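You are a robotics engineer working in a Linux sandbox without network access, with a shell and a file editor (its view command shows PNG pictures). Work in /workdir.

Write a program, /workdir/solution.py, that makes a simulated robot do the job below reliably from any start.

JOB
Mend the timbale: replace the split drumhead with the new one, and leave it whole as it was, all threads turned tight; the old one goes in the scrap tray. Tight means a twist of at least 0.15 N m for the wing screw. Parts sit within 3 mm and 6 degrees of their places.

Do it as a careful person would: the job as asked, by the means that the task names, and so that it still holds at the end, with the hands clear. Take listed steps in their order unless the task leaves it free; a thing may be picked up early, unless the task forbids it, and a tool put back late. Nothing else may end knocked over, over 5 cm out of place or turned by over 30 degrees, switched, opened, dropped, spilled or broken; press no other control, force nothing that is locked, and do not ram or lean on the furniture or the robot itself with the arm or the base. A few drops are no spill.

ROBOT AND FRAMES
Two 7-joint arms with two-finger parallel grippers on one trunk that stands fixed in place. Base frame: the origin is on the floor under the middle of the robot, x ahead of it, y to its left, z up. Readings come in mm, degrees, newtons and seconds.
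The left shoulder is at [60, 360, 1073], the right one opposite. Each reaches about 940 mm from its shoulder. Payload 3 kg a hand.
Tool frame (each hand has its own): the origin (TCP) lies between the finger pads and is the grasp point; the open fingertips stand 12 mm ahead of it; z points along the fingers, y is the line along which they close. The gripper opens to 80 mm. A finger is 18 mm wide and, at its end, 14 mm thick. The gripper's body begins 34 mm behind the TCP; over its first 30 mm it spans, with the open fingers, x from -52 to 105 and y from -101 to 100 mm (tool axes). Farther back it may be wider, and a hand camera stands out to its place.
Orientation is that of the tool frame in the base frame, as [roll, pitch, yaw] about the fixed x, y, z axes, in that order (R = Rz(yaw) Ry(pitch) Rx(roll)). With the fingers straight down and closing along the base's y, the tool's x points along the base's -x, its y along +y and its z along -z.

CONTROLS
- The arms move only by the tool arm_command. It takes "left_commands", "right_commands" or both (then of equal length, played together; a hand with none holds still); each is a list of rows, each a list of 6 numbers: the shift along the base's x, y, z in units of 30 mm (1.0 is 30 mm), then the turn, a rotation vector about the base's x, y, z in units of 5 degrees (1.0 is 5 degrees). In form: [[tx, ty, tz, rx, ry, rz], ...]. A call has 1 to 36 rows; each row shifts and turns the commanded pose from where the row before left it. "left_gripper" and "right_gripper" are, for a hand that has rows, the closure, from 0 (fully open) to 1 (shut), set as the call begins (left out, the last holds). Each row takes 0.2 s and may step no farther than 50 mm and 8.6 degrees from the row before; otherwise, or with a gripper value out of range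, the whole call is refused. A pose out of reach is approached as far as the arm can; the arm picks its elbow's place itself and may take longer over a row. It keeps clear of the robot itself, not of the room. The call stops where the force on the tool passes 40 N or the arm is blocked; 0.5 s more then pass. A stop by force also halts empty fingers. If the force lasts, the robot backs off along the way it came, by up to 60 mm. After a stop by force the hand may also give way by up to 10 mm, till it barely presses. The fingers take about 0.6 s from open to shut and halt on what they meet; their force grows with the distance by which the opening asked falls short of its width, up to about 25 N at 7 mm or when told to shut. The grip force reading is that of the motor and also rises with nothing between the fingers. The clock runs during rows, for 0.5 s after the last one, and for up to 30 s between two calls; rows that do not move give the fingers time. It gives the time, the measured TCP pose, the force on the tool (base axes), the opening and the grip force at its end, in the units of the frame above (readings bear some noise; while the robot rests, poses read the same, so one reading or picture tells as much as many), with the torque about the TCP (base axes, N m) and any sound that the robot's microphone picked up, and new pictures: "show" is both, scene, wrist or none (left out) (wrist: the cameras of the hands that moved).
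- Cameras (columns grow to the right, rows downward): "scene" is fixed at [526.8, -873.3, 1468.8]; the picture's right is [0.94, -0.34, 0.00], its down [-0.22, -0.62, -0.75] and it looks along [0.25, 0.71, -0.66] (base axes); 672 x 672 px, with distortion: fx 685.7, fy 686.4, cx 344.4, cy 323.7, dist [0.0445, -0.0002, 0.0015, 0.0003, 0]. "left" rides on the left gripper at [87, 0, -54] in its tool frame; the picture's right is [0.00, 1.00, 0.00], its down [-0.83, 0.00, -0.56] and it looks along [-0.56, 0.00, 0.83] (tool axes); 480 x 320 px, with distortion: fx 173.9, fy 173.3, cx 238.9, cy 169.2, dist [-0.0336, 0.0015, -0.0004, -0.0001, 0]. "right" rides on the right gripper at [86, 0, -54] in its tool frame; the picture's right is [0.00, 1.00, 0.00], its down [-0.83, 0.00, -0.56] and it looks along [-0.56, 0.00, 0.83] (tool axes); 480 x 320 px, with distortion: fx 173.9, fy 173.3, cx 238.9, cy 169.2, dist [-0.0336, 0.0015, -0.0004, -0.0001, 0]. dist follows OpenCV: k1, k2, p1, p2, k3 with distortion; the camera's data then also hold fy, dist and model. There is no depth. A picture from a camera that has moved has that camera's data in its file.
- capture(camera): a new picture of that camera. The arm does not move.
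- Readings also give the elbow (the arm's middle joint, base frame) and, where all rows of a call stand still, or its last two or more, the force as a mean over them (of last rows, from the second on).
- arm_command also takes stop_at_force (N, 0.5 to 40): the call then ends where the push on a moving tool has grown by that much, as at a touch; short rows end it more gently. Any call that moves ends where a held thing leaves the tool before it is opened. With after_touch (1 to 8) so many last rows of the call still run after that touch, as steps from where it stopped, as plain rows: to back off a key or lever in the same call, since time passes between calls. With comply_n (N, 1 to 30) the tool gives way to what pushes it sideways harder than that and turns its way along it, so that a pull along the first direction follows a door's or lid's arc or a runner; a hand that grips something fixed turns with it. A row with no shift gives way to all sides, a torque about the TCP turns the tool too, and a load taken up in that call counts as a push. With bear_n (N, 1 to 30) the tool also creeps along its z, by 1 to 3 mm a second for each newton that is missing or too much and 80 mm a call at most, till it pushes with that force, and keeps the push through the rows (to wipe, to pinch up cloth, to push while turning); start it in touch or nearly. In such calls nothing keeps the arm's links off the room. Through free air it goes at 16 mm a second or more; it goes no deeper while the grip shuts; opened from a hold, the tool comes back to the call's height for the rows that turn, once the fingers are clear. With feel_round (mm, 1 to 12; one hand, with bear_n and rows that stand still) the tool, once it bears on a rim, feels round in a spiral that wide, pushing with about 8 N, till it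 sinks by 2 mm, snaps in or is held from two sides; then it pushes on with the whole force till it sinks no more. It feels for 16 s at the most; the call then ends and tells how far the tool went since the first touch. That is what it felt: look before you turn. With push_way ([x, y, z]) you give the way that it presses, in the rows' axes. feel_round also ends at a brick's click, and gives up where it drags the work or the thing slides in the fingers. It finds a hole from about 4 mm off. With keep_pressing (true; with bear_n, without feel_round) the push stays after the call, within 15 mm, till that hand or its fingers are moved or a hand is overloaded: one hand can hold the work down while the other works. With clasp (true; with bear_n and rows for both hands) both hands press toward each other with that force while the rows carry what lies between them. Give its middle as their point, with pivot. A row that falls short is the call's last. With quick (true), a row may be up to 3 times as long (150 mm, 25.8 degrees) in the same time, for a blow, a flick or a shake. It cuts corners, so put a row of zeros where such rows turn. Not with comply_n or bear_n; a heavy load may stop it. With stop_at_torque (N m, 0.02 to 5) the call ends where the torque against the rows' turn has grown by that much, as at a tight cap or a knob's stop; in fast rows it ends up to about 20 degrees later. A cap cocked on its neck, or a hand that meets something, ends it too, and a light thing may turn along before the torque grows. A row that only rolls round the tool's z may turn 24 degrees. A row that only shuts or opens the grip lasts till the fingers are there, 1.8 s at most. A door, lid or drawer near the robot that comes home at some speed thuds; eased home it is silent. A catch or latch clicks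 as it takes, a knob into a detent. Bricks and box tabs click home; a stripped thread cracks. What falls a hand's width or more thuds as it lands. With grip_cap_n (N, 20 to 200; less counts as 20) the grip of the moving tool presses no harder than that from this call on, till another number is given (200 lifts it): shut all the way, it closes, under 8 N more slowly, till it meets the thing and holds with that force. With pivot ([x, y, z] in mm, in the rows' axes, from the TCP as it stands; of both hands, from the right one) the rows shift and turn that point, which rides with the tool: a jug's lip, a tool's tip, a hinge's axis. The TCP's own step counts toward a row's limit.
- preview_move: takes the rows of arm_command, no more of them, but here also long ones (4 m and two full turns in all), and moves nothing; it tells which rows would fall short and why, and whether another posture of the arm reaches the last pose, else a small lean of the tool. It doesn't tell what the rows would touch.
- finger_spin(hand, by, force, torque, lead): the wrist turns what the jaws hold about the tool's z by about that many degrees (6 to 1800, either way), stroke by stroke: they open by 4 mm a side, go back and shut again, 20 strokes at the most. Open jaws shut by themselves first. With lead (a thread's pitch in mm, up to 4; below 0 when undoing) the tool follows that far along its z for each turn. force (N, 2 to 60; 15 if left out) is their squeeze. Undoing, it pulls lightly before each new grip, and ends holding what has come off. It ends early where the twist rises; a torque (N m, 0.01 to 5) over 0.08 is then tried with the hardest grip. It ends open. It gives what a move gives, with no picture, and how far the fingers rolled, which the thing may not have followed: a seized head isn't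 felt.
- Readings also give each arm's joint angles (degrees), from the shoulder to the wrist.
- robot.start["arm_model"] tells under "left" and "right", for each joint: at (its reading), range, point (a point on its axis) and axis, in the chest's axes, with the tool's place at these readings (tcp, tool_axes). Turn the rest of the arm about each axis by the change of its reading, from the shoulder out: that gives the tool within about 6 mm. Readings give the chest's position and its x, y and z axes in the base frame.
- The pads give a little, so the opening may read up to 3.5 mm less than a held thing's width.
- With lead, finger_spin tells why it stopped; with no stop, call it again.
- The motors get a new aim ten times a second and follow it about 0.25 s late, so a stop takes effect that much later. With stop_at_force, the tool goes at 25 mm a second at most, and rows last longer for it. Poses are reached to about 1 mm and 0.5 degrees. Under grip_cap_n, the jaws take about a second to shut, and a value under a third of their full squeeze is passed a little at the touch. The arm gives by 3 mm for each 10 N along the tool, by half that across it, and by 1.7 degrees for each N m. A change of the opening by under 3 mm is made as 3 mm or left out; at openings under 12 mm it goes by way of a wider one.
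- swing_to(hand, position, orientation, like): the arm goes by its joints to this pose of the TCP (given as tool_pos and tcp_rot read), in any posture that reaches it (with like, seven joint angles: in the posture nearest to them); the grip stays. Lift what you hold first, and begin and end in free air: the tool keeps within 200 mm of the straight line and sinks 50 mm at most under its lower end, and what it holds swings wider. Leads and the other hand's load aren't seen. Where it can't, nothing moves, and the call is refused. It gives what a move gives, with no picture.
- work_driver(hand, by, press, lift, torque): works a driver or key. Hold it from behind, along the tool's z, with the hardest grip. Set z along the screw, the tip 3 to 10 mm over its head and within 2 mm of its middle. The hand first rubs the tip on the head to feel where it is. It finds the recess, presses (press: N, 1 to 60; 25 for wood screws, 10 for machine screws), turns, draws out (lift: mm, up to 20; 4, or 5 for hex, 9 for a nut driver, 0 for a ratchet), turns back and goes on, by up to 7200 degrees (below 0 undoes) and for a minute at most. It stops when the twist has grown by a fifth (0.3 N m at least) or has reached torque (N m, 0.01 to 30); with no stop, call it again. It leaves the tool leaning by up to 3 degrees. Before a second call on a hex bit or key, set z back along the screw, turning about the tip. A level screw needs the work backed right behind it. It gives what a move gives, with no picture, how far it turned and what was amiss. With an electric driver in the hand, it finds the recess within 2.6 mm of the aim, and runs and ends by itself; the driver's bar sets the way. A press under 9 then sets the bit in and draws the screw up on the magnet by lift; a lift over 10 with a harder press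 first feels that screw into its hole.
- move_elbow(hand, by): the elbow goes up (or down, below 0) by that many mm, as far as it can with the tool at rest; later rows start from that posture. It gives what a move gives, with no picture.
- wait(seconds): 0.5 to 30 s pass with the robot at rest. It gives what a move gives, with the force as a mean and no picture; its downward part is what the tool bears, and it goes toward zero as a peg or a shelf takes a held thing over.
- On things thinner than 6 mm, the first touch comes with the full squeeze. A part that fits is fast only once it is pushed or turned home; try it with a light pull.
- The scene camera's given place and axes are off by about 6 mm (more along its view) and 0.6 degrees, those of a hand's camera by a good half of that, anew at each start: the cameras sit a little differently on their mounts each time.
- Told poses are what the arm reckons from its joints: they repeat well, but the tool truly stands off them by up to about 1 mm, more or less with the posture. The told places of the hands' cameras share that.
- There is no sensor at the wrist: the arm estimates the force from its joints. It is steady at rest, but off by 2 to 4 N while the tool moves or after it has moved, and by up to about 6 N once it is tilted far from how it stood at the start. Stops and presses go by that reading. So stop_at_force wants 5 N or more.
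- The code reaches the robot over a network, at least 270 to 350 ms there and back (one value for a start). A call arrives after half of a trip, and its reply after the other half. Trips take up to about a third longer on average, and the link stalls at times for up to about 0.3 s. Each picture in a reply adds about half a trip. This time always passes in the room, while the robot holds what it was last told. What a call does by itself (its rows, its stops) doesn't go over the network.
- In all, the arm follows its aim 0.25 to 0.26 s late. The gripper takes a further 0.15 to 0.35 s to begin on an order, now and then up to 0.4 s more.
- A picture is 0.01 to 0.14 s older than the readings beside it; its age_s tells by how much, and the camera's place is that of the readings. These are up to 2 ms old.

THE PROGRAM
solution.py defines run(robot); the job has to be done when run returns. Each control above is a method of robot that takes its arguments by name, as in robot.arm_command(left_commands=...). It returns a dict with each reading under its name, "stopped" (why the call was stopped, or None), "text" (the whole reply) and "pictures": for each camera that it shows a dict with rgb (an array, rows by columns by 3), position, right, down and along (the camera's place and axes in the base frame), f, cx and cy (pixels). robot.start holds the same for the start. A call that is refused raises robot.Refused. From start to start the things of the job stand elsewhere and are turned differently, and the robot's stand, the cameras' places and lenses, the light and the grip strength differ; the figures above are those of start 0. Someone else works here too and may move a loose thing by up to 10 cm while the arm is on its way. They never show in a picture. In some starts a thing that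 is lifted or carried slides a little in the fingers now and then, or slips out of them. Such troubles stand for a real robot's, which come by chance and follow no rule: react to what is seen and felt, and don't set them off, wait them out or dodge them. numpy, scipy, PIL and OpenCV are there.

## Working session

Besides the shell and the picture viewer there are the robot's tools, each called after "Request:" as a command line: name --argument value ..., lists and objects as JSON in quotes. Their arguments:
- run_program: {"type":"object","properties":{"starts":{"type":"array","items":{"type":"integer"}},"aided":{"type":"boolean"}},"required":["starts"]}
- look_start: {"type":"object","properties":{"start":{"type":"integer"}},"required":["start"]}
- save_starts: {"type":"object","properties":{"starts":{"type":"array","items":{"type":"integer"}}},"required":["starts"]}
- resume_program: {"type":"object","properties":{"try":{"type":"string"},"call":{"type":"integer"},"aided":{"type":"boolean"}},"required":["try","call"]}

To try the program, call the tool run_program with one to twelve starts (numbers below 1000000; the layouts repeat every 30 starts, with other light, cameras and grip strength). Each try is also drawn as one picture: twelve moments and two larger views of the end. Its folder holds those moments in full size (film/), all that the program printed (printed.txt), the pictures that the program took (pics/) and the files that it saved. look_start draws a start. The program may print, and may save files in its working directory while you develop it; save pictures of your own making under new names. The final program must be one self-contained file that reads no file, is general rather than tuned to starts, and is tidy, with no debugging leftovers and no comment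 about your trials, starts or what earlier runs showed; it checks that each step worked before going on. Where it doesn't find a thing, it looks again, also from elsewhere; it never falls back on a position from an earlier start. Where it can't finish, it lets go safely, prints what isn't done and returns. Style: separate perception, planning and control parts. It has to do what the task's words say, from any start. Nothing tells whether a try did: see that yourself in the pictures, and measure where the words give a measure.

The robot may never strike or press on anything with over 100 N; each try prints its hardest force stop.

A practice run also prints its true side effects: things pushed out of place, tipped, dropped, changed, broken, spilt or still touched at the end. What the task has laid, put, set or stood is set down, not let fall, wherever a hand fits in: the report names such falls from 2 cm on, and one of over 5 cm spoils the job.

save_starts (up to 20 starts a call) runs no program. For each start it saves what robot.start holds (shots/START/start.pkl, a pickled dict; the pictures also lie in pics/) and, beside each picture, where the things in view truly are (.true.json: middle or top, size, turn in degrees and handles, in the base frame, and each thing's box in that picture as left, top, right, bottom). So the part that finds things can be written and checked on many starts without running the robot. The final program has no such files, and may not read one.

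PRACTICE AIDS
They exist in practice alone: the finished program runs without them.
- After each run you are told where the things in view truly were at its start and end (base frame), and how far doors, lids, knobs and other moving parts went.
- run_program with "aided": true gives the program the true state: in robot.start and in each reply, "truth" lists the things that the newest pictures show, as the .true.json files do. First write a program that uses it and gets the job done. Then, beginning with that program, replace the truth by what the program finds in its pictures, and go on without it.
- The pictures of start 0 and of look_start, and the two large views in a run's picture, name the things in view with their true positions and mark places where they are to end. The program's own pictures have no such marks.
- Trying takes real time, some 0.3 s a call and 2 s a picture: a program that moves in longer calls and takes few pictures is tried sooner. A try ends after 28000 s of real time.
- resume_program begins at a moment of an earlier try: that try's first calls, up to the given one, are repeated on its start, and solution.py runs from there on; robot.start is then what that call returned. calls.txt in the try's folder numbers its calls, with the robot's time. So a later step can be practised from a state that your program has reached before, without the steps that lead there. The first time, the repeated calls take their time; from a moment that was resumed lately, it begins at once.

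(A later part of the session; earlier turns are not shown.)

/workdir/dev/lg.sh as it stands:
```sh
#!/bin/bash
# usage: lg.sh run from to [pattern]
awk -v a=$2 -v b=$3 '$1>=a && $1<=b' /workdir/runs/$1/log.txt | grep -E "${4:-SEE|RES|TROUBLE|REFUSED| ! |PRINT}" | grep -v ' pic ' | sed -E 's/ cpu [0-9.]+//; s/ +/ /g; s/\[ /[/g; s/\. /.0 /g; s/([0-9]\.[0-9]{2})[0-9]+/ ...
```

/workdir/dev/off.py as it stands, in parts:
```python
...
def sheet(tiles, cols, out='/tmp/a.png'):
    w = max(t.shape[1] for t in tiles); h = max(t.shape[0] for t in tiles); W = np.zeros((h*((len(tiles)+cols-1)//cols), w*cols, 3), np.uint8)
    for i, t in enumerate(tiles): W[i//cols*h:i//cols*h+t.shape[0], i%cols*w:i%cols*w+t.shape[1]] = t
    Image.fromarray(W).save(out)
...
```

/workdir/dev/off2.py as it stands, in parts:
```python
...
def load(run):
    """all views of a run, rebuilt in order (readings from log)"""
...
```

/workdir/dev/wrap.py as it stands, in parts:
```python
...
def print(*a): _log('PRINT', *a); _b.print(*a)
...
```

Request:
run_program --starts '[19,20,22,23,24,25,26,27,28,29]' --aided true

```text
start 19: the program ran to its end; ended at 2424 s after 1052 calls; force stops 0; side effects: none; picture: runs/021_start19/film.png
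truly, at the start (base frame, mm): new drumhead middle [825.0, 290.0, 784.0], turned -90.0 degrees; drum hoop middle [710.0, -30.0, 843.0], turned -90.0 degrees; wing screw middle [780.0, -100.0, 834.0], turned -90.0 degrees; wing screw middle [780.0, 40.0, 834.0], turned -90.0 degrees; wing screw middle [640.0, 40.0, 835.0], turned -90.0 degrees; wing screw middle [640.0, -100.0, 835.0], turned -90.0 degrees; split drumhead middle [710.0, -30.0, 836.0], turned -90.0 degrees; scrap tray top [820.0, -355.0, 753.0], turned -90.0 degrees; timbale shell middle [710.0, -30.0, 794.0], turned -90.0 degrees; drum board middle [760.0, -30.0, 759.0], turned -90.0 degrees
truly, at the end (base frame, mm): new drumhead middle [704.0, -35.0, 835.0], turned -122.0 degrees; drum hoop middle [704.0, -34.0, 843.0], turned -91.0 degrees; wing screw middle [773.0, -106.0, 834.0], turned 93.0 degrees; wing screw middle [776.0, 34.0, 834.0], turned 125.0 degrees; wing screw middle [637.0, 38.0, 834.0], turned -47.0 degrees; wing screw middle [633.0, -102.0, 834.0], turned -29.0 degrees; split drumhead middle [830.0, -351.0, 758.0], turned -136.0 degrees; scrap tray top [820.0, -355.0, 753.0], turned -90.0 degrees; blue synth lead middle [736.0, 555.0, 742.0]
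The timbale is mended.

start 20: the program ran to its end; ended at 866 s after 327 calls; force stops 0; side effects: none; picture: runs/021_start20/film.png
truly, at the start (base frame, mm): new drumhead middle [825.0, 190.0, 784.0], turned -90.0 degrees; drum hoop middle [710.0, -130.0, 843.0], turned -90.0 degrees; wing screw middle [780.0, -200.0, 834.0], turned -90.0 degrees; wing screw middle [780.0, -60.0, 834.0], turned -90.0 degrees; wing screw middle [640.0, -60.0, 835.0], turned -90.0 degrees; wing screw middle [640.0, -200.0, 835.0], turned -90.0 degrees; split drumhead middle [710.0, -130.0, 836.0], turned -90.0 degrees; scrap tray top [820.0, -455.0, 753.0], turned -90.0 degrees; timbale shell middle [710.0, -130.0, 794.0], turned -90.0 degrees; drum board middle [760.0, -130.0, 759.0], turned -90.0 degrees; scrap tray middle [820.0, -455.0, 760.0], turned -90.0 degrees; blue synth lead middle [736.0, 455.0, 742.0]; blue synth plug middle [838.0, 434.0, 745.0], turned -1.0 degrees
truly, at the end (base frame, mm): new drumhead middle [817.0, 174.0, 788.0], turned -82.0 degrees; drum hoop middle [651.0, 155.0, 790.0], turned -90.0 degrees; wing screw middle [720.0, 84.0, 786.0], turned -37.0 degrees; wing screw middle [720.0, 225.0, 786.0], turned 157.0 degrees; wing screw middle [580.0, 224.0, 781.0], turned 161.0 degrees; wing screw middle [579.0, 79.0, 791.0], turned 137.0 degrees; split drumhead middle [829.0, -447.0, 758.0], turned -136.0 degrees; scrap tray top [821.0, -454.0, 753.0], turned -90.0 degrees; blue synth lead middle [736.0, 455.0, 742.0]
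Stopped because the left hand cannot reach its goal. Not done: put the new head on the shell; put the hoop back on; start the screws in their threads; turn the screws tight.

start 22: the program ran to its end; ended at 2469 s after 1032 calls; force stops 0; side effects: none; picture: runs/021_start22/film.png
truly, at the start (base frame, mm): new drumhead middle [825.0, 290.0, 784.0], turned -90.0 degrees; drum hoop middle [710.0, -30.0, 843.0], turned -90.0 degrees; wing screw middle [780.0, -100.0, 834.0], turned -90.0 degrees; wing screw middle [780.0, 40.0, 834.0], turned -90.0 degrees; wing screw middle [640.0, 40.0, 835.0], turned -90.0 degrees; wing screw middle [640.0, -100.0, 835.0], turned -90.0 degrees; split drumhead middle [710.0, -30.0, 836.0], turned -90.0 degrees; scrap tray top [820.0, -355.0, 753.0], turned -90.0 degrees; scrap tray middle [820.0, -355.0, 760.0], turned -90.0 degrees; timbale shell middle [710.0, -30.0, 794.0], turned -90.0 degrees
truly, at the end (base frame, mm): new drumhead middle [705.0, -34.0, 835.0], turned -123.0 degrees; drum hoop middle [706.0, -35.0, 843.0], turned -93.0 degrees; wing screw middle [772.0, -108.0, 834.0], turned 108.0 degrees; wing screw middle [780.0, 32.0, 834.0], turned 177.0 degrees; wing screw middle [640.0, 40.0, 834.0], turned -38.0 degrees; wing screw middle [633.0, -100.0, 834.0], turned -8.0 degrees; split drumhead middle [826.0, -352.0, 758.0], turned -135.0 degrees; scrap tray top [820.0, -356.0, 753.0], turned -90.0 degrees; blue synth lead middle [736.0, 555.0, 742.0]
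The timbale is mended.

start 23: the program ran to its end; ended at 2416 s after 975 calls; force stops 0; side effects: none; picture: runs/021_start23/film.png
truly, at the start (base frame, mm): new drumhead middle [825.0, 290.0, 784.0], turned -90.0 degrees; drum hoop middle [710.0, -30.0, 843.0], turned -90.0 degrees; wing screw middle [780.0, -100.0, 834.0], turned -90.0 degrees; wing screw middle [780.0, 40.0, 834.0], turned -90.0 degrees; wing screw middle [640.0, 40.0, 835.0], turned -90.0 degrees; wing screw middle [640.0, -100.0, 835.0], turned -90.0 degrees; split drumhead middle [710.0, -30.0, 836.0], turned -90.0 degrees; scrap tray top [820.0, -355.0, 753.0], turned -90.0 degrees; timbale shell middle [710.0, -30.0, 794.0], turned -90.0 degrees; drum board middle [760.0, -30.0, 759.0], turned -90.0 degrees; scrap tray middle [820.0, -355.0, 760.0], turned -90.0 degrees
truly, at the end (base frame, mm): new drumhead middle [716.0, -31.0, 835.0], turned -120.0 degrees; drum hoop middle [717.0, -30.0, 843.0], turned -88.0 degrees; wing screw middle [789.0, -98.0, 834.0], turned 93.0 degrees; wing screw middle [785.0, 42.0, 834.0], turned 92.0 degrees; wing screw middle [645.0, 38.0, 834.0], turned -38.0 degrees; wing screw middle [649.0, -102.0, 835.0], turned 2.0 degrees; split drumhead middle [825.0, -354.0, 758.0], turned -134.0 degrees; scrap tray top [821.0, -355.0, 753.0], turned -90.0 degrees; blue synth lead middle [736.0, 555.0, 742.0]
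The timbale is mended.

start 24: the program ran to its end; ended at 2567 s after 1065 calls; force stops 0; side effects: none; picture: runs/021_start24/film.png
truly, at the start (base frame, mm): new drumhead middle [825.0, 190.0, 784.0], turned -90.0 degrees; drum hoop middle [710.0, -130.0, 843.0], turned -90.0 degrees; wing screw middle [780.0, -200.0, 834.0], turned -90.0 degrees; wing screw middle [780.0, -60.0, 834.0], turned -90.0 degrees; wing screw middle [640.0, -60.0, 835.0], turned -90.0 degrees; wing screw middle [640.0, -200.0, 835.0], turned -90.0 degrees; split drumhead middle [710.0, -130.0, 836.0], turned -90.0 degrees; scrap tray top [820.0, -455.0, 753.0], turned -90.0 degrees; timbale shell middle [710.0, -130.0, 794.0], turned -90.0 degrees; drum board middle [760.0, -130.0, 759.0], turned -90.0 degrees; scrap tray middle [820.0, -455.0, 760.0], turned -90.0 degrees
truly, at the end (base frame, mm): new drumhead middle [711.0, -125.0, 835.0], turned -153.0 degrees; drum hoop middle [711.0, -125.0, 843.0], turned -93.0 degrees; wing screw middle [778.0, -198.0, 834.0], turned -168.0 degrees; wing screw middle [784.0, -58.0, 834.0], turned 19.0 degrees; wing screw middle [644.0, -52.0, 834.0], turned 1.0 degrees; wing screw middle [638.0, -192.0, 834.0], turned 71.0 degrees; split drumhead middle [829.0, -447.0, 758.0], turned -135.0 degrees; scrap tray top [822.0, -452.0, 753.0], turned -90.0 degrees; blue synth lead middle [736.0, 455.0, 742.0]
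The timbale is mended.

start 25: the program ran to its end; ended at 916 s after 363 calls; force stops 0; side effects: none; picture: runs/021_start25/film.png
truly, at the start (base frame, mm): new drumhead middle [825.0, 290.0, 784.0], turned -90.0 degrees; drum hoop middle [710.0, -30.0, 843.0], turned -90.0 degrees; wing screw middle [780.0, -100.0, 834.0], turned -90.0 degrees; wing screw middle [780.0, 40.0, 834.0], turned -90.0 degrees; wing screw middle [640.0, 40.0, 835.0], turned -90.0 degrees; wing screw middle [640.0, -100.0, 835.0], turned -90.0 degrees; split drumhead middle [710.0, -30.0, 836.0], turned -90.0 degrees; scrap tray top [820.0, -355.0, 753.0], turned -90.0 degrees; timbale shell middle [710.0, -30.0, 794.0], turned -90.0 degrees; drum board middle [760.0, -30.0, 759.0], turned -90.0 degrees
truly, at the end (base frame, mm): new drumhead middle [709.0, -27.0, 835.0], turned -121.0 degrees; drum hoop middle [733.0, -33.0, 841.0], turned -91.0 degrees; wing screw middle [796.0, -102.0, 808.0], turned 168.0 degrees; wing screw middle [799.0, 37.0, 819.0], turned -148.0 degrees; wing screw middle [668.0, 36.0, 869.0], turned -123.0 degrees; wing screw middle [665.0, -104.0, 857.0], turned -172.0 degrees; split drumhead middle [825.0, -350.0, 758.0], turned -135.0 degrees; scrap tray top [820.0, -355.0, 753.0], turned -90.0 degrees; blue synth lead middle [736.0, 555.0, 742.0]
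Stopped because the left hand cannot reach its goal. Not done: put the hoop back on; start the screws in their threads; turn the screws tight.

start 26: the program ran to its end; ended at 1398 s after 551 calls; force stops 0; side effects: none; picture: runs/021_start26/film.png
truly, at the start (base frame, mm): new drumhead middle [825.0, 290.0, 784.0], turned -90.0 degrees; drum hoop middle [710.0, -30.0, 843.0], turned -90.0 degrees; wing screw middle [780.0, -100.0, 834.0], turned -90.0 degrees; wing screw middle [780.0, 40.0, 834.0], turned -90.0 degrees; wing screw middle [640.0, 40.0, 835.0], turned -90.0 degrees; wing screw middle [640.0, -100.0, 835.0], turned -90.0 degrees; split drumhead middle [710.0, -30.0, 836.0], turned -90.0 degrees; scrap tray top [820.0, -355.0, 753.0], turned -90.0 degrees; timbale shell middle [710.0, -30.0, 794.0], turned -90.0 degrees
truly, at the end (base frame, mm): new drumhead middle [707.0, -19.0, 835.0], turned -123.0 degrees; drum hoop middle [704.0, -20.0, 846.0], turned -90.0 degrees; wing screw middle [774.0, -91.0, 844.0], turned 162.0 degrees; wing screw middle [775.0, 49.0, 846.0], turned 179.0 degrees; wing screw middle [635.0, 50.0, 841.0], turned -167.0 degrees; wing screw middle [634.0, -90.0, 839.0], turned 168.0 degrees; split drumhead middle [826.0, -351.0, 758.0], turned -135.0 degrees; scrap tray top [820.0, -355.0, 753.0], turned -90.0 degrees; blue synth lead middle [736.0, 555.0, 742.0]
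Stopped because the hoop does not sit level on the head. Not done: put the hoop back on; start the screws in their threads; turn the screws tight.

start 27: the program ran to its end; ended at 2728 s after 1196 calls; force stops 0; side effects: none; picture: runs/021_start27/film.png
truly, at the start (base frame, mm): new drumhead middle [825.0, 290.0, 784.0], turned -90.0 degrees; drum hoop middle [710.0, -30.0, 843.0], turned -90.0 degrees; wing screw middle [780.0, -100.0, 834.0], turned -90.0 degrees; wing screw middle [780.0, 40.0, 834.0], turned -90.0 degrees; wing screw middle [640.0, 40.0, 835.0], turned -90.0 degrees; wing screw middle [640.0, -100.0, 835.0], turned -90.0 degrees; split drumhead middle [710.0, -30.0, 836.0], turned -90.0 degrees; scrap tray top [820.0, -355.0, 753.0], turned -90.0 degrees; timbale shell middle [710.0, -30.0, 794.0], turned -90.0 degrees; scrap tray middle [820.0, -355.0, 760.0], turned -90.0 degrees
truly, at the end (base frame, mm): new drumhead middle [711.0, -33.0, 835.0], turned -117.0 degrees; drum hoop middle [711.0, -32.0, 843.0], turned -92.0 degrees; wing screw middle [779.0, -105.0, 834.0], turned 62.0 degrees; wing screw middle [783.0, 35.0, 834.0], turned -50.0 degrees; wing screw middle [643.0, 39.0, 834.0], turned -54.0 degrees; wing screw middle [639.0, -101.0, 834.0], turned -1.0 degrees; split drumhead middle [831.0, -348.0, 758.0], turned -136.0 degrees; scrap tray top [821.0, -355.0, 753.0], turned -90.0 degrees; blue synth lead middle [736.0, 555.0, 742.0]
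The timbale is mended.

start 28: the program ran to its end; ended at 868 s after 339 calls; force stops 0; side effects: none; picture: runs/021_start28/film.png
truly, at the start (base frame, mm): new drumhead middle [825.0, 290.0, 784.0], turned -90.0 degrees; drum hoop middle [710.0, -30.0, 843.0], turned -90.0 degrees; wing screw middle [780.0, -100.0, 834.0], turned -90.0 degrees; wing screw middle [780.0, 40.0, 834.0], turned -90.0 degrees; wing screw middle [640.0, 40.0, 835.0], turned -90.0 degrees; wing screw middle [640.0, -100.0, 835.0], turned -90.0 degrees; split drumhead middle [710.0, -30.0, 836.0], turned -90.0 degrees; scrap tray top [820.0, -355.0, 753.0], turned -90.0 degrees; timbale shell middle [710.0, -30.0, 794.0], turned -90.0 degrees; drum board middle [760.0, -30.0, 759.0], turned -90.0 degrees; scrap tray middle [820.0, -355.0, 760.0], turned -90.0 degrees
truly, at the end (base frame, mm): new drumhead middle [821.0, 260.0, 784.0], turned -85.0 degrees; drum hoop middle [649.0, 253.0, 790.0], turned -90.0 degrees; wing screw middle [718.0, 183.0, 787.0], turned 152.0 degrees; wing screw middle [717.0, 323.0, 786.0], turned -159.0 degrees; wing screw middle [578.0, 324.0, 781.0], turned -166.0 degrees; wing screw middle [579.0, 183.0, 781.0], turned 160.0 degrees; split drumhead middle [828.0, -350.0, 758.0], turned -134.0 degrees; scrap tray top [820.0, -355.0, 753.0], turned -90.0 degrees; blue synth lead middle [736.0, 555.0, 742.0]
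Stopped because a drumhead is no longer where it was. Not done: put the new head on the shell; put the hoop back on; start the screws in their threads; turn the screws tight.

start 29: the program ran to its end; ended at 2313 s after 990 calls; force stops 0; side effects: none; picture: runs/021_start29/film.png
truly, at the start (base frame, mm): new drumhead middle [825.0, 290.0, 784.0], turned -90.0 degrees; drum hoop middle [710.0, -30.0, 843.0], turned -90.0 degrees; wing screw middle [780.0, -100.0, 834.0], turned -90.0 degrees; wing screw middle [780.0, 40.0, 834.0], turned -90.0 degrees; wing screw middle [640.0, 40.0, 835.0], turned -90.0 degrees; wing screw middle [640.0, -100.0, 835.0], turned -90.0 degrees; split drumhead middle [710.0, -30.0, 836.0], turned -90.0 degrees; scrap tray top [820.0, -355.0, 753.0], turned -90.0 degrees; timbale shell middle [710.0, -30.0, 794.0], turned -90.0 degrees; scrap tray middle [820.0, -355.0, 760.0], turned -90.0 degrees; drum board middle [760.0, -30.0, 759.0], turned -90.0 degrees
truly, at the end (base frame, mm): new drumhead middle [712.0, -32.0, 835.0], turned -125.0 degrees; drum hoop middle [713.0, -32.0, 843.0], turned -93.0 degrees; wing screw middle [779.0, -106.0, 834.0], turned 62.0 degrees; wing screw middle [786.0, 34.0, 834.0], turned 93.0 degrees; wing screw middle [646.0, 42.0, 834.0], turned -37.0 degrees; wing screw middle [639.0, -98.0, 834.0], turned -40.0 degrees; split drumhead middle [829.0, -347.0, 758.0], turned -135.0 degrees; scrap tray top [821.0, -355.0, 753.0], turned -90.0 degrees; blue synth lead middle [736.0, 555.0, 742.0]
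The timbale is mended.
```

```bash
cd /workdir; for s in 19 20 22 23 24 25 26 27 28 29; do echo "== $s"; grep -E "TROUBLE|REFUSED|heard" runs/021_start$s/log.txt | sed -E 's/ +/ /g; s/\[.*heard/ heard/; s/DR .*//; s/>_trouble//' | cut -c1-140; done
```

```text
== 19
== 20
 273 734.7 TROUBLE the fingers do not hold a drumhead by its ring seat_new_head>pick_head
 292 780.1 TROUBLE the left hand cannot reach its goal seat_new_head>pick_head>advance>_check_arrival
 293 782.8 TROUBLE the left hand cannot reach its goal back_out>_check_arrival
 307 819.0 TROUBLE the left hand cannot reach its goal seat_new_head>pick_head>advance>_check_arrival
 308 821.6 TROUBLE the left hand cannot reach its goal back_out>_check_arrival
 322 856.1 TROUBLE the left hand cannot reach its goal seat_new_head>pick_head>advance>_check_arrival
 323 858.9 TROUBLE the left hand cannot reach its goal back_out>_check_arrival
== 22
 633 1632.1 TROUBLE the fingers do not hold a wing screw tighten_screws>tighten>_grip
== 23
== 24
 293 780.9 TROUBLE the new head does not sit level on the shell seat_new_head
== 25
 322 822.3 TROUBLE the left hand cannot reach its goal refit_hoop>move_hoop>move>_check_arrival
 343 876.4 TROUBLE the left hand cannot reach its goal refit_hoop>measure>survey>move>_check_arrival
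 351 891.5 TROUBLE the left hand cannot reach its goal refit_hoop>measure>survey>move>_check_arrival
 359 909.3 TROUBLE the left hand cannot reach its goal refit_hoop>measure>survey>move>_check_arrival
== 26
 366 933.2 TROUBLE the hoop cannot be made out refit_hoop>measure
 425 1079.9 TROUBLE the hoop cannot be made out refit_hoop>measure
 484 1233.3 TROUBLE the hoop cannot be made out refit_hoop>measure
 547 1388.3 TROUBLE the hoop does not sit level on the head refit_hoop
== 27
 222 603.8 TROUBLE the left hand met something in its way park_hoop>move_hoop>advance>_check_arrival
 223 605.9 TROUBLE the left hand cannot reach its goal back_out>_check_arrival
 304 771.6 TROUBLE the fingers do not hold a drumhead by its ring seat_new_head>pick_head
 674 1719.5 TROUBLE the fingers do not hold a wing screw tighten_screws>tighten>_grip
== 28
 280 728.7 TROUBLE the left hand met something in its way seat_new_head>pick_head>carry>advance>_check_arrival
 303 779.5 TROUBLE a drumhead is no longer where it was seat_new_head>pick_head
 318 819.1 TROUBLE the left hand cannot reach its goal seat_new_head>pick_head>advance>_check_arrival
 319 821.6 TROUBLE the left hand cannot reach its goal back_out>_check_arrival
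 334 856.4 TROUBLE a drumhead is no longer where it was seat_new_head>pick_head
== 29
```

View /workdir/runs/021_start25/film.png

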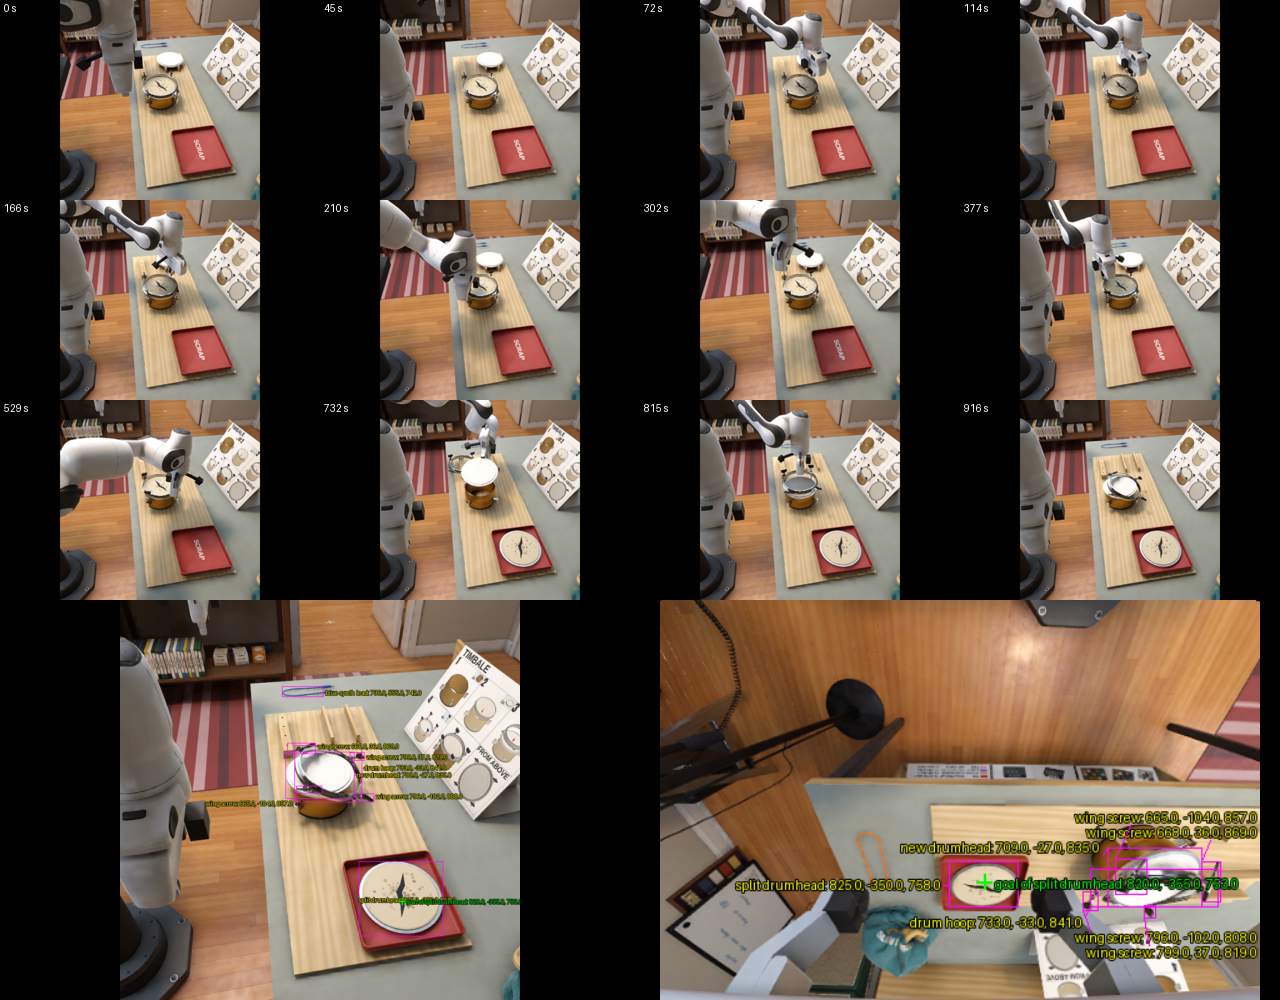

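```bash
cd /workdir; W=215 dev/lg.sh 021_start25 300 345 "SEE|TROUBLE|move_hoop|back_out" | sed -E 's/DR .*//; s/Tz [-0-9.]+ //' 
```

```text
 305 775.9 SEE locate_shell [709.3 -27.6 838.7] yaw 0.2 tilt 0.0 err [0.3 1.4 -0.3] dyaw 0.2 | true [709.0 -29.0 839.] tilt 0 top 839.0
 311 791.4 SEE locate_hoop [648.3 255.6 777.5] yaw -0.6 tilt 0.7 err [-0.7 0.6 -1.8] dyaw -0.6 | true [649.0 255.0 779.3] tilt 0 top 800.0
 312 799.5 .0 refit_hoop>move_hoop>move l [662.2,335.0,860.9] [-179.7,-0.2,170.6] o 23.6 F [2.2,-2.8,-0.3] q [-11 27 13 115 -9 39 -1] 
 313 800.8 .0 refit_hoop>move_hoop>advance l [662.6,336.3,820.3] [-179.6,-0.4,170.5] o 23.6 F [0.8,-2.0,0.8] q [-10 32 12 115 -10 35 0] 
 314 802.6 .0 refit_hoop>move_hoop>advance l [661.8,336.0,800.0] [-179.1,-0.4,170.0] o 23.6 F [2.1,-1.7,-0.7] q [-10 34 12 114 -11 33 -1] 
 315 804.2 .0 refit_hoop>move_hoop>jaws l [661.8,335.8,800.4] [-179.3,-0.9,170.1] o 1.9 F [1.6,-2.6,-0.3] q [-10 34 12 114 -11 34 -1] 
 316 806.4 .0 refit_hoop>move_hoop>advance l [661.6,335.9,825.0] [-179.4,-0.4,170.6] o 1.9 F [1.7,-2.8,-3.4] q [-10 31 12 115 -10 35 -1] 
 317 809.1 .0 move_hoop>carry>advance l [662.9,335.6,939.6] [-179.4,-0.4,170.6] o 1.9 F [2.6,-2.0,-3.3] q [-12 19 14 114 -6 48 -3] 
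 318 812.9 .0 move_hoop>carry>advance l [721.1,52.5,939.9] [-179.1,0.1,170.9] o 1.9 F [1.6,-2.5,-2.2] q [12 41 16 80 -11 61 22] 
 319 814.8 .0 move_hoop>carry>advance l [721.6,52.3,878.3] [-178.4,-0.1,171.2] o 1.9 F [0.6,-1.6,-1.3] q [13 46 16 81 -12 55 22] 
 320 818.0 .0 refit_hoop>move_hoop>advance l [724.1,53.8,863.8] [-177.7,0.5,171.2] o 3.1 F [0.7,1.0,14.2] q [12 47 16 81 -12 52 21] 
 321 820.5 .0 refit_hoop>move_hoop>jaws l [723.9,53.6,865.0] [-177.1,0.4,171.1] o 24.4 F [1.7,-3.7,0.5] q [12 47 16 82 -11 52 21] 
 322 822.3 .0 refit_hoop>move_hoop>move l [719.7,51.2,904.6] [179.8,-0.4,171.1] o 24.4 F [2.6,-2.5,-0.4] q [14 44 15 80 -12 58 22] 
 322 822.3 TROUBLE the left hand cannot reach its goal refit_hoop>move_hoop>move>_check_arrival>_trouble
 323 824.0 .0 back_out>rise>move l [719.7,51.4,1019.7] [179.8,-0.2,171.1] o 24.4 F [1.8,-2.9,-1.4] q [14 37 16 74 -10 71 21] 
 329 833.3 SEE locate_shell [709.4 -27.4 838.7] yaw 0.2 tilt 0.0 err [0.4 1.6 -0.3] dyaw 0.2 | true [709.0 -29.0 839.] tilt 0 top 839.0
 335 848.0 SEE locate_hoop None 
 341 861.8 SEE find_hoop [826.4 -355.4 735.1] yaw -4.7 tilt 1.6 err [116.4 -329.4 -121.2] dyaw -3.7 | true [710.0 -26.0 856.3] tilt 13 top 906.0
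 343 876.4 TROUBLE the left hand cannot reach its goal refit_hoop>measure>survey>move>_check_arrival>_trouble
 344 878.1 .0 back_out>rise>move l [756.1,-192.9,1019.7] [-158.0,22.9,-172.4] o 79.6 F [0.9,-3.0,-1.2] q [35 59 7 45 -8 45 44] 
```

```bash
cd /workdir; W=200 dev/lg.sh 021_start26 290 366 "SEE|TROUBLE|move_hoop|back_out" | sed -E 's/DR .*//; s/Tz [-0-9.]+ //; s/q \[.*//' ; W=200 dev/lg.sh 021_start26 484 550 "SEE|TROUBLE|move_hoop" | sed -E 's/DR .*//; s/Tz [-0-9.]+ //; s/q \[.*//'
```

```text
 292 752.4 SEE locate_head [708.4 -19.8 830.4] yaw -1.0 tilt 0.0 err [-0.6 -0.8 0.7] dyaw 0.0 | true [709.0 -19.0 829.6] tilt 0 top 841.0
 298 761.9 SEE locate_shell [709.5 -19.0 838.9] yaw -1.1 tilt 0.0 err [0.5 -0.0 -0.1] dyaw -0.1 | true [709.0 -19.0 839.] tilt 0 top 839.0
 304 776.7 SEE locate_shell [709.6 -18.9 838.9] yaw -1.1 tilt 0.0 err [0.6 0.1 -0.1] dyaw -0.1 | true [709.0 -19.0 839.] tilt 0 top 839.0
 310 791.6 SEE locate_hoop [651.7 253.7 777.6] yaw -6.0 tilt 1.0 err [0.7 0.7 -1.7] dyaw -6.0 | true [651.0 253.0 779.3] tilt 0 top 800.0
 311 799.6 .0 refit_hoop>move_hoop>move l [673.9,332.3,859.8] [-179.3,-0.5,165.4] o 24.2 F [0.0,-0.2,2.0] 
 312 801.2 .0 refit_hoop>move_hoop>advance l [673.4,331.7,820.3] [-179.3,-0.7,164.6] o 24.2 F [-0.6,0.7,-1.2] 
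 313 803.1 .0 refit_hoop>move_hoop>advance l [672.4,332.3,800.3] [-179.3,-0.6,165.2] o 24.2 F [-0.4,0.1,2.9] 
 314 804.6 .0 refit_hoop>move_hoop>jaws l [672.4,332.2,800.4] [-179.4,-0.7,165.3] o 3.0 F [0.0,-0.8,2.9] 
 315 806.9 .0 refit_hoop>move_hoop>advance l [673.1,332.5,824.5] [-179.2,-0.6,165.0] o 3.0 F [-0.2,-0.3,-2.0] 
 316 809.6 .0 move_hoop>carry>advance l [673.1,332.8,941.0] [-179.2,-0.6,165.1] o 3.0 F [0.1,-2.1,-1.9] 
 317 813.3 .0 move_hoop>carry>advance l [723.3,61.1,940.6] [-178.9,0.2,169.7] o 3.0 F [0.2,0.1,-2.1] 
 318 815.1 .0 move_hoop>carry>advance l [723.9,60.3,878.1] [-178.6,0.1,170.1] o 3.0 F [1.0,-1.6,-2.2] 
 319 818.4 .0 refit_hoop>move_hoop>advance l [724.0,61.0,855.3] [-178.5,-0.4,170.1] o 3.0 F [2.0,-0.6,-0.8] 
 320 819.9 .0 refit_hoop>move_hoop>jaws l [724.2,60.0,855.2] [-178.5,-0.4,170.1] o 24.0 F [2.6,0.8,-0.6] 
 321 822.0 .0 refit_hoop>move_hoop>move l [723.6,61.5,915.0] [-178.9,0.2,170.2] o 24.0 F [0.2,-1.6,0.7] 
 327 831.0 SEE locate_hoop None 
 333 843.6 SEE find_hoop [708.4 -21.3 829.7] yaw 23.6 tilt 1.2 err [0.4 -1.3 -2.6] dyaw 19.6 | true [708.0 -20.0 832.3] tilt 0 top 853.0
 340 863.9 SEE locate_hoop None 
 346 877.4 SEE find_hoop [708.0 -21.5 829.7] yaw 22.4 tilt 1.2 err [-0.0 -1.5 -2.6] dyaw 18.4 | true [708.0 -20.0 832.3] tilt 0 top 853.0
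 353 898.5 SEE locate_hoop None 
 359 912.6 SEE find_hoop [708.4 -21.6 829.4] yaw 24.0 tilt 1.0 err [0.4 -1.6 -2.9] dyaw 20.0 | true [708.0 -20.0 832.3] tilt 0 top 853.0
 366 933.2 SEE locate_hoop None 
 366 933.2 TROUBLE the hoop cannot be made out refit_hoop>measure>_trouble
 484 1233.3 SEE locate_hoop None 
 484 1233.3 TROUBLE the hoop cannot be made out refit_hoop>measure>_trouble
 491 1250.7 SEE locate_shell [708.3 -19.1 838.9] yaw -1.4 tilt 0.0 err [-0.7 -0.1 -0.1] dyaw -0.4 | true [709.0 -19.0 839.] tilt 0 top 839.0
 497 1264.2 SEE find_hoop [708.1 -21.5 829.9] yaw 23.5 tilt 0.9 err [0.1 -1.5 -2.4] dyaw 19.5 | true [708.0 -20.0 832.3] tilt 0 top 853.0
 504 1287.0 SEE locate_hoop None 
 510 1299.6 SEE find_hoop [707.9 -21.4 830.0 ] yaw 22.3 tilt 1.2 err [-0.1 -1.4 -2.3] dyaw 18.3 | true [708.0 -20.0 832.3] tilt 0 top 853.0
 517 1318.8 SEE locate_hoop None 
 523 1332.3 SEE find_hoop [708.3 -21.4 829.9] yaw 24.1 tilt 1.0 err [0.3 -1.4 -2.4] dyaw 20.1 | true [708.0 -20.0 832.3] tilt 0 top 853.0
 530 1353.0 SEE locate_hoop [708.6 -19.2 831.2] yaw 0.6 tilt 1.5 err [0.6 0.8 -1.1] dyaw -3.4 | true [708.0 -20.0 832.3] tilt 0 top 853.0
 531 1360.9 .0 refit_hoop>move_hoop>move l [720.6,62.4,912.6] [-178.5,-0.1,172.1] o 24.2 F [0.3,-2.3,-1.2] 
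 532 1362.3 .0 refit_hoop>move_hoop>advance l [720.6,61.6,871.7] [-178.5,0.3,171.4] o 24.2 F [-0.6,0.4,1.7] 
 533 1364.1 .0 refit_hoop>move_hoop>advance l [720.8,61.8,852.9] [-178.5,0.3,171.4] o 24.2 F [1.3,0.2,0.8] 
 534 1365.5 .0 refit_hoop>move_hoop>jaws l [721.2,61.8,853.2] [-179.0,0.5,171.7] o 2.5 F [3.1,-0.2,0.9] 
 535 1367.8 .0 refit_hoop>move_hoop>advance l [719.9,61.5,877.6] [-178.2,0.1,171.4] o 2.5 F [-0.8,-0.7,-3.3] 
 536 1369.6 .0 move_hoop>carry>advance l [720.4,61.5,940.6] [-178.6,0.2,171.8] o 2.5 F [1.1,-1.2,-5.7] 
 537 1370.8 .0 move_hoop>carry>advance l [723.7,61.1,940.9] [-178.8,0.1,169.7] o 2.5 F [0.7,-2.2,-2.6] 
 538 1372.7 .0 move_hoop>carry>advance l [721.9,60.6,875.9] [-178.8,0.1,169.7] o 2.5 F [1.9,-0.5,-2.2] 
 539 1375.7 .0 refit_hoop>move_hoop>advance l [723.7,60.0,858.0] [-178.6,0.4,169.7] o 2.5 F [0.6,-1.3,3.7] 
 540 1377.6 .0 refit_hoop>move_hoop>jaws l [723.4,60.7,858.3] [-178.4,0.3,169.7] o 24.5 F [0.2,-0.6,1.0] 
 541 1379.4 .0 refit_hoop>move_hoop>move l [722.8,60.6,913.1] [-178.5,-0.2,169.7] o 24.5 F [0.8,-0.8,-2.0] 
 547 1388.3 SEE locate_hoop [705.4 -18.8 833.9] yaw -3.6 tilt 2.0 err [1.4 1.2 -1.4] dyaw -3.6 | true [704.0 -20.0 835.3] tilt 2 top 860.0
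 547 1388.3 TROUBLE the hoop does not sit level on the head refit_hoop>_trouble
```

```bash
cd /workdir; cat dev/off.py dev/off2.py; grep -n " pic " runs/021_start26/log.txt | awk '$2>=304 && $2<=328' | cut -c1-100;  grep -n " pic " runs/021_start25/log.txt | awk '$2>=304 && $2<=336' | cut -c1-100
```

```text
import pickle, glob, sys, os, time
import numpy as np
from PIL import Image
src = ''.join(open(f).read() for f in sorted(glob.glob('/workdir/src/*.py')))
exec(compile(src, 'src', 'exec'), globals())
def rd(f): return pickle.load(open(f, 'rb'))
def tool_of(d, h): return Pose(d[h+'_tool_pos'], Rotation.from_euler('xyz', d[h+'_tcp_rot'], degrees=True).as_matrix())
def mkview(f, cams=None, h=None):
    d = rd(f); h = h or list(d['pictures'])[0]
    v = (cams[h] if cams else HandCamera()).view(d['pictures'][h], tool_of(d, h), d[h+'_opening']); v.rgb = d['pictures'][h]['rgb']; v.d = d; v.h = h
    return v
def cams_for(run):
    s = int(run.split('start')[-1]); C = {h: HandCamera() for h in ('left', 'right')}
    for h in C: mkview(f'/workdir/shots/{s%30}/start.pkl', C, h) if s < 30 else None
    for f in sorted(glob.glob(f'{run}/*.pkl'))[:24]:
        d = rd(f)
        if 'pictures' in d and list(d['pictures'])[0] in C: mkview(f, C)
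    return C
def truth(v, name): return [t for t in v.d.get('truth', []) if t['name'] == name]
def tile(v, pts, k=4, box=None, margin=12, size=None, extra=None):
    uv = v.project(pts) if len(pts) and np.shape(pts)[-1] == 3 else np.array(pts)
    if box is None:
        lo = np.maximum(0, uv.min(0) - margin).astype(int); hi = np.minimum([480, 320], uv.max(0) + margin).astype(int)
        if size: c = (lo + hi)//2; lo = np.clip(c - size//2, 0, [480 - size, 320 - size]); hi = lo + size
    else: lo, hi = np.array(box[:2]), np.array(box[2:])
    im = cv2.resize(v.rgb[lo[1]:hi[1], lo[0]:hi[0]], None, fx=k, fy=k, interpolation=cv2.INTER_CUBIC)
    for P, col in ((uv, (0, 255, 0)), (extra, (255, 0, 255))):
        if P is None: continue
        if np.shape(P)[-1] == 3: P = v.project(P)
        for u in (P - lo + .5)*k:
            if np.all(np.abs(u) < 5000): cv2.circle(im, (int(u[0]), int(u[1])), 1, col, -1)
    return im
def sheet(tiles, cols, out='/tmp/a.png'):
    w = max(t.shape[1] for t in tiles); h = max(t.shape[0] for t in tiles); W = np.zeros((h*((len(tiles)+cols-1)//cols), w*cols, 3), np.uint8)
    for i, t in enumerate(tiles): W[i//cols*h:i//cols*h+t.shape[0], i%cols*w:i%cols*w+t.shape[1]] = t
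    Image.fromarray(W).save(out)
np.set_printoptions(precision=2, suppress=True, linewidth=200)
exec(open('/workdir/dev/off.py').read())
import re
def load(run):
    """all views of a run, rebuilt in order (readings from log)"""
    D=f'/workdir/runs/{run}'; C={h:HandCamera() for h in ('left','right')}; out={}
    def dec(p): return dict(p, rgb=cv2.imdecode(p['rgb'],1) if p['rgb'].ndim<3 else p['rgb'])
    d=rd(D+'/v000.pkl'); last={}
    for h in C:
        last[h]=(tool_of(d,h),d[h+'_opening']); C[h].view(dec(d['pictures'][h]),*last[h])
    for l in open(D+'/log.txt'):
        m=re.match(r'\s*(\d+)\s+([\d.]+) [.!] \S+ ([lr]) (\[.*?\]) (\[.*?\]) o (\S+)',l)
        if m:
            h={'l':'left','r':'right'}[m[3]]; last[h]=(Pose(eval(m[4]),Rotation.from_euler('xyz',eval(m[5]),degrees=True).as_matrix()),float(m[6]))
        m=re.match(r'\s*(\d+)\s+([\d.]+) \. pic (\d+) (\w+) (\S+)',l)
        if m:
            d=rd(D+f'/v{int(m[3]):03d}.pkl'); h=m[4]; p=dec(d['pictures'][h]); v=C[h].view(p,*last[h]); v.rgb=p['rgb']; v.d=d; v.h=h; v.call=int(m[1]); v.where=m[5]; out[int(m[3])]=v
    return out
def surveys(V,word='reach_wing'):
    K=[k for k in V if word in V[k].where and 'measure' not in V[k].where]; return [[V[k] for k in K[i:i+3]] for i in range(0,len(K)-2,3)]
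def true_screw(v,p): return min(truth(v,'wing screw'),key=lambda t:gap(t['centre'],p))
337: 304   776.7 . pic 42 left refit_hoop>measure>survey>look
340: 306   784.0 . pic 43 left refit_hoop>measure>survey>look
342: 308   787.9 . pic 44 left refit_hoop>measure>survey>look
344: 310   791.6 . pic 45 left refit_hoop>measure>survey>look
358: 323   823.4 . pic 46 left refit_hoop>measure>survey>look
360: 325   827.0 . pic 47 left refit_hoop>measure>survey>look
362: 327   831.0 . pic 48 left refit_hoop>measure>survey>look
338: 305   775.9 . pic 42 left refit_hoop>measure>survey>look
341: 307   784.0 . pic 43 left refit_hoop>measure>survey>look
343: 309   787.8 . pic 44 left refit_hoop>measure>survey>look
345: 311   791.4 . pic 45 left refit_hoop>measure>survey>look
361: 325   826.1 . pic 46 left refit_hoop>measure>survey>look
363: 327   829.9 . pic 47 left refit_hoop>measure>survey>look
365: 329   833.3 . pic 48 left refit_hoop>measure>survey>look
368: 331   840.7 . pic 49 left refit_hoop>measure>survey>look
370: 333   844.5 . pic 50 left refit_hoop>measure>survey>look
372: 335   848.0 . pic 51 left refit_hoop>measure>survey>look
```

```bash
cd /workdir; cat > /tmp/a.py <<'EOF'
exec(open('/workdir/dev/off2.py').read())
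V=load('021_start26'); W=load('021_start25')
T=[]
for v in [V[43],V[45],V[46],V[48],W[46],W[48]]:
    T.append(cv2.resize(v.rgb[40:290,90:390],None,fx=1.6,fy=1.6,interpolation=cv2.INTER_CUBIC))
sheet(T,3)
EOF
python3 /tmp/a.py
```

```text
(no output)
```

View /tmp/a.png

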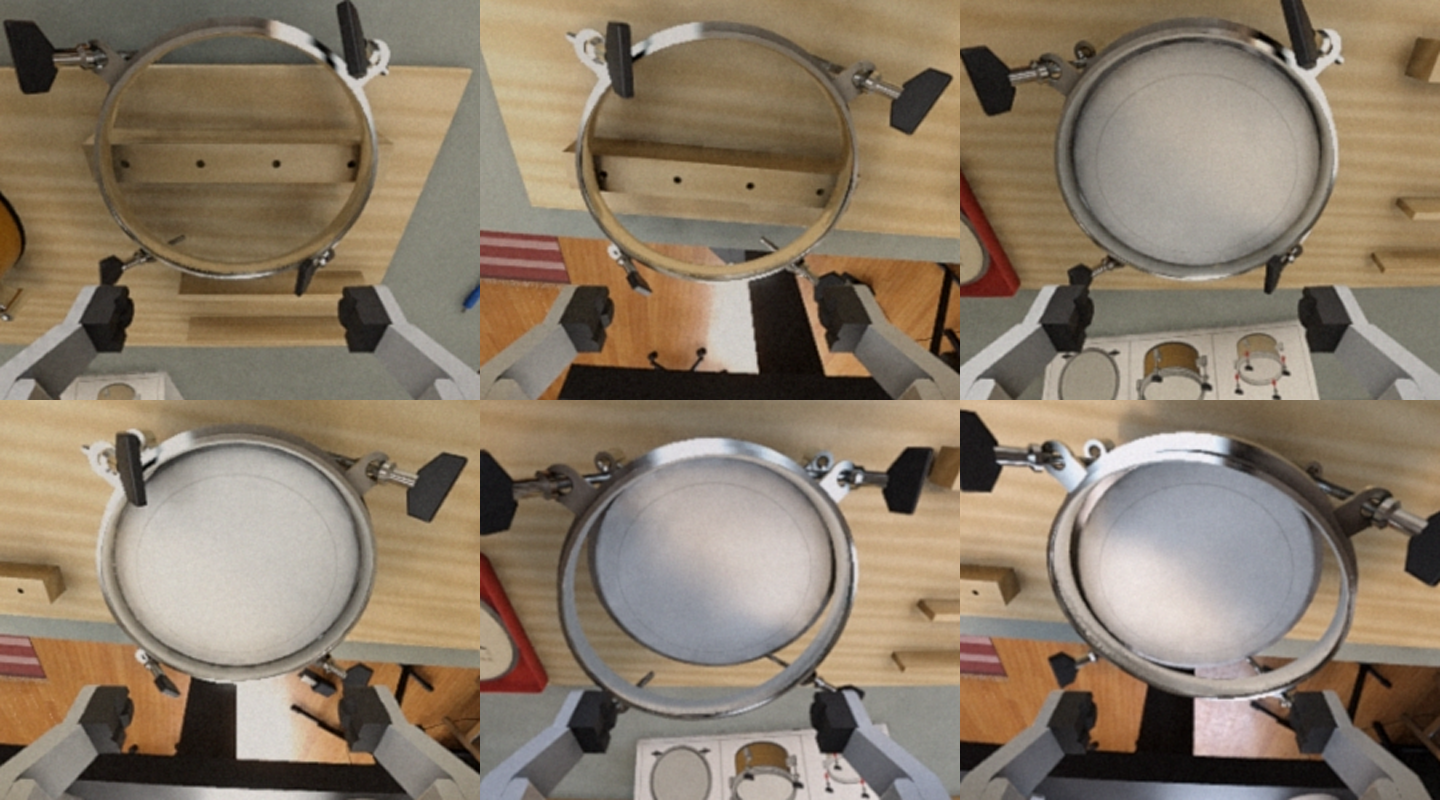

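```bash
cd /workdir; cat > dev/tilts.py <<'EOF'
import sys, re, pickle, glob, numpy as np
for D in sorted(sum([glob.glob(f'/workdir/runs/{a}*') for a in sys.argv[1:]], [])):
    P=[(int(m[1]),int(m[2]),m[3]) for m in (re.match(r'\s*(\d+)\s+[\d.]+ \. pic (\d+) \w+ (\S+)',l) for l in open(D+'/log.txt')) if m]
    out=[]; last=None
    for c,n,w in P:
        if not re.match('park_hoop|refit_hoop',w): continue
        T=pickle.load(open(f'{D}/v{n:03d}.pkl','rb')).get('truth',[])
        H=[t for t in T if t['name']=='drum hoop']; S=[t for t in T if t['name']=='wing screw']
        if not H or len(S)<4: continue
        h=np.array(H[0]['centre']); S.sort(key=lambda t:np.arctan2(t['centre'][1]-h[1],t['centre'][0]-h[0])%(2*np.pi))
        s=f"{w[:4]}{'R' if h[2]<810 else 'D'} h{H[0]['tilt']} "+','.join(str(t['tilt']) for t in S)
        if s!=last: out.append(s)
        last=s
    print(D.split('/')[-1],' | '.join(out[:7]))
EOF
python3 dev/tilts.py 021 019
```

```text
019_start0 parkD h0 0,0,0,0 | parkR h0 5,0,0,5 | refiR h0 5,0,0,5 | refiD h0 14,0,0,0
019_start1 parkD h0 41,0,0,0 | parkR h0 41,0,0,0 | refiR h0 42,0,0,0 | refiD h0 42,0,11,0
019_start21 parkD h0 0,0,0,0 | parkR h0 4,0,0,0 | refiR h0 4,0,0,0 | refiD h0 42,0,0,7
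019_start3 parkD h0 0,0,0,0 | parkR h0 0,0,0,0 | refiR h0 0,0,0,0 | refiD h0 0,0,0,43
019_start5 parkD h0 0,0,0,0 | parkR h0 6,0,0,7 | refiR h0 6,0,0,8 | refiD h0 0,12,5,0
019_start9 parkD h0 0,0,0,10 | parkR h0 0,0,0,0
021_start19 parkD h0 0,0,0,0 | parkR h0 8,0,0,9 | refiR h0 8,0,0,9 | refiD h0 41,0,0,42
021_start20 parkD h0 0,0,0,0 | parkR h0 5,0,44,6
021_start22 parkD h0 0,0,0,0 | parkR h0 0,0,0,7 | refiR h0 0,0,0,7 | refiD h0 6,0,0,7
021_start23 parkD h0 0,0,0,0 | parkR h0 0,0,42,41 | refiR h0 0,0,42,41 | refiD h0 0,0,42,41
021_start24 parkD h0 0,0,0,0 | parkR h0 36,0,0,8 | refiR h0 40,0,0,9 | refiD h0 42,0,0,0
021_start25 parkD h0 0,0,0,0 | parkR h0 0,0,42,41 | refiR h0 0,0,42,41 | refiD h13 54,49,32,30 | refiD h13 54,50,33,30 | refiD h21 66,62,60,53
021_start26 parkD h0 0,0,0,0 | parkR h0 40,43,42,43 | refiR h0 40,43,42,43 | refiD h0 40,43,42,42 | refiD h2 41,44,43,44
021_start27 parkD h0 0,0,0,0 | parkD h0 30,0,0,0 | parkR h0 29,0,0,4 | refiR h0 29,0,0,4 | refiD h0 30,0,0,0
021_start28 parkD h0 0,0,0,0 | parkR h0 6,0,0,4
021_start29 parkD h0 0,0,0,0 | parkR h0 6,0,0,6 | refiR h0 6,0,0,6 | refiD h0 0,0,7,0
```

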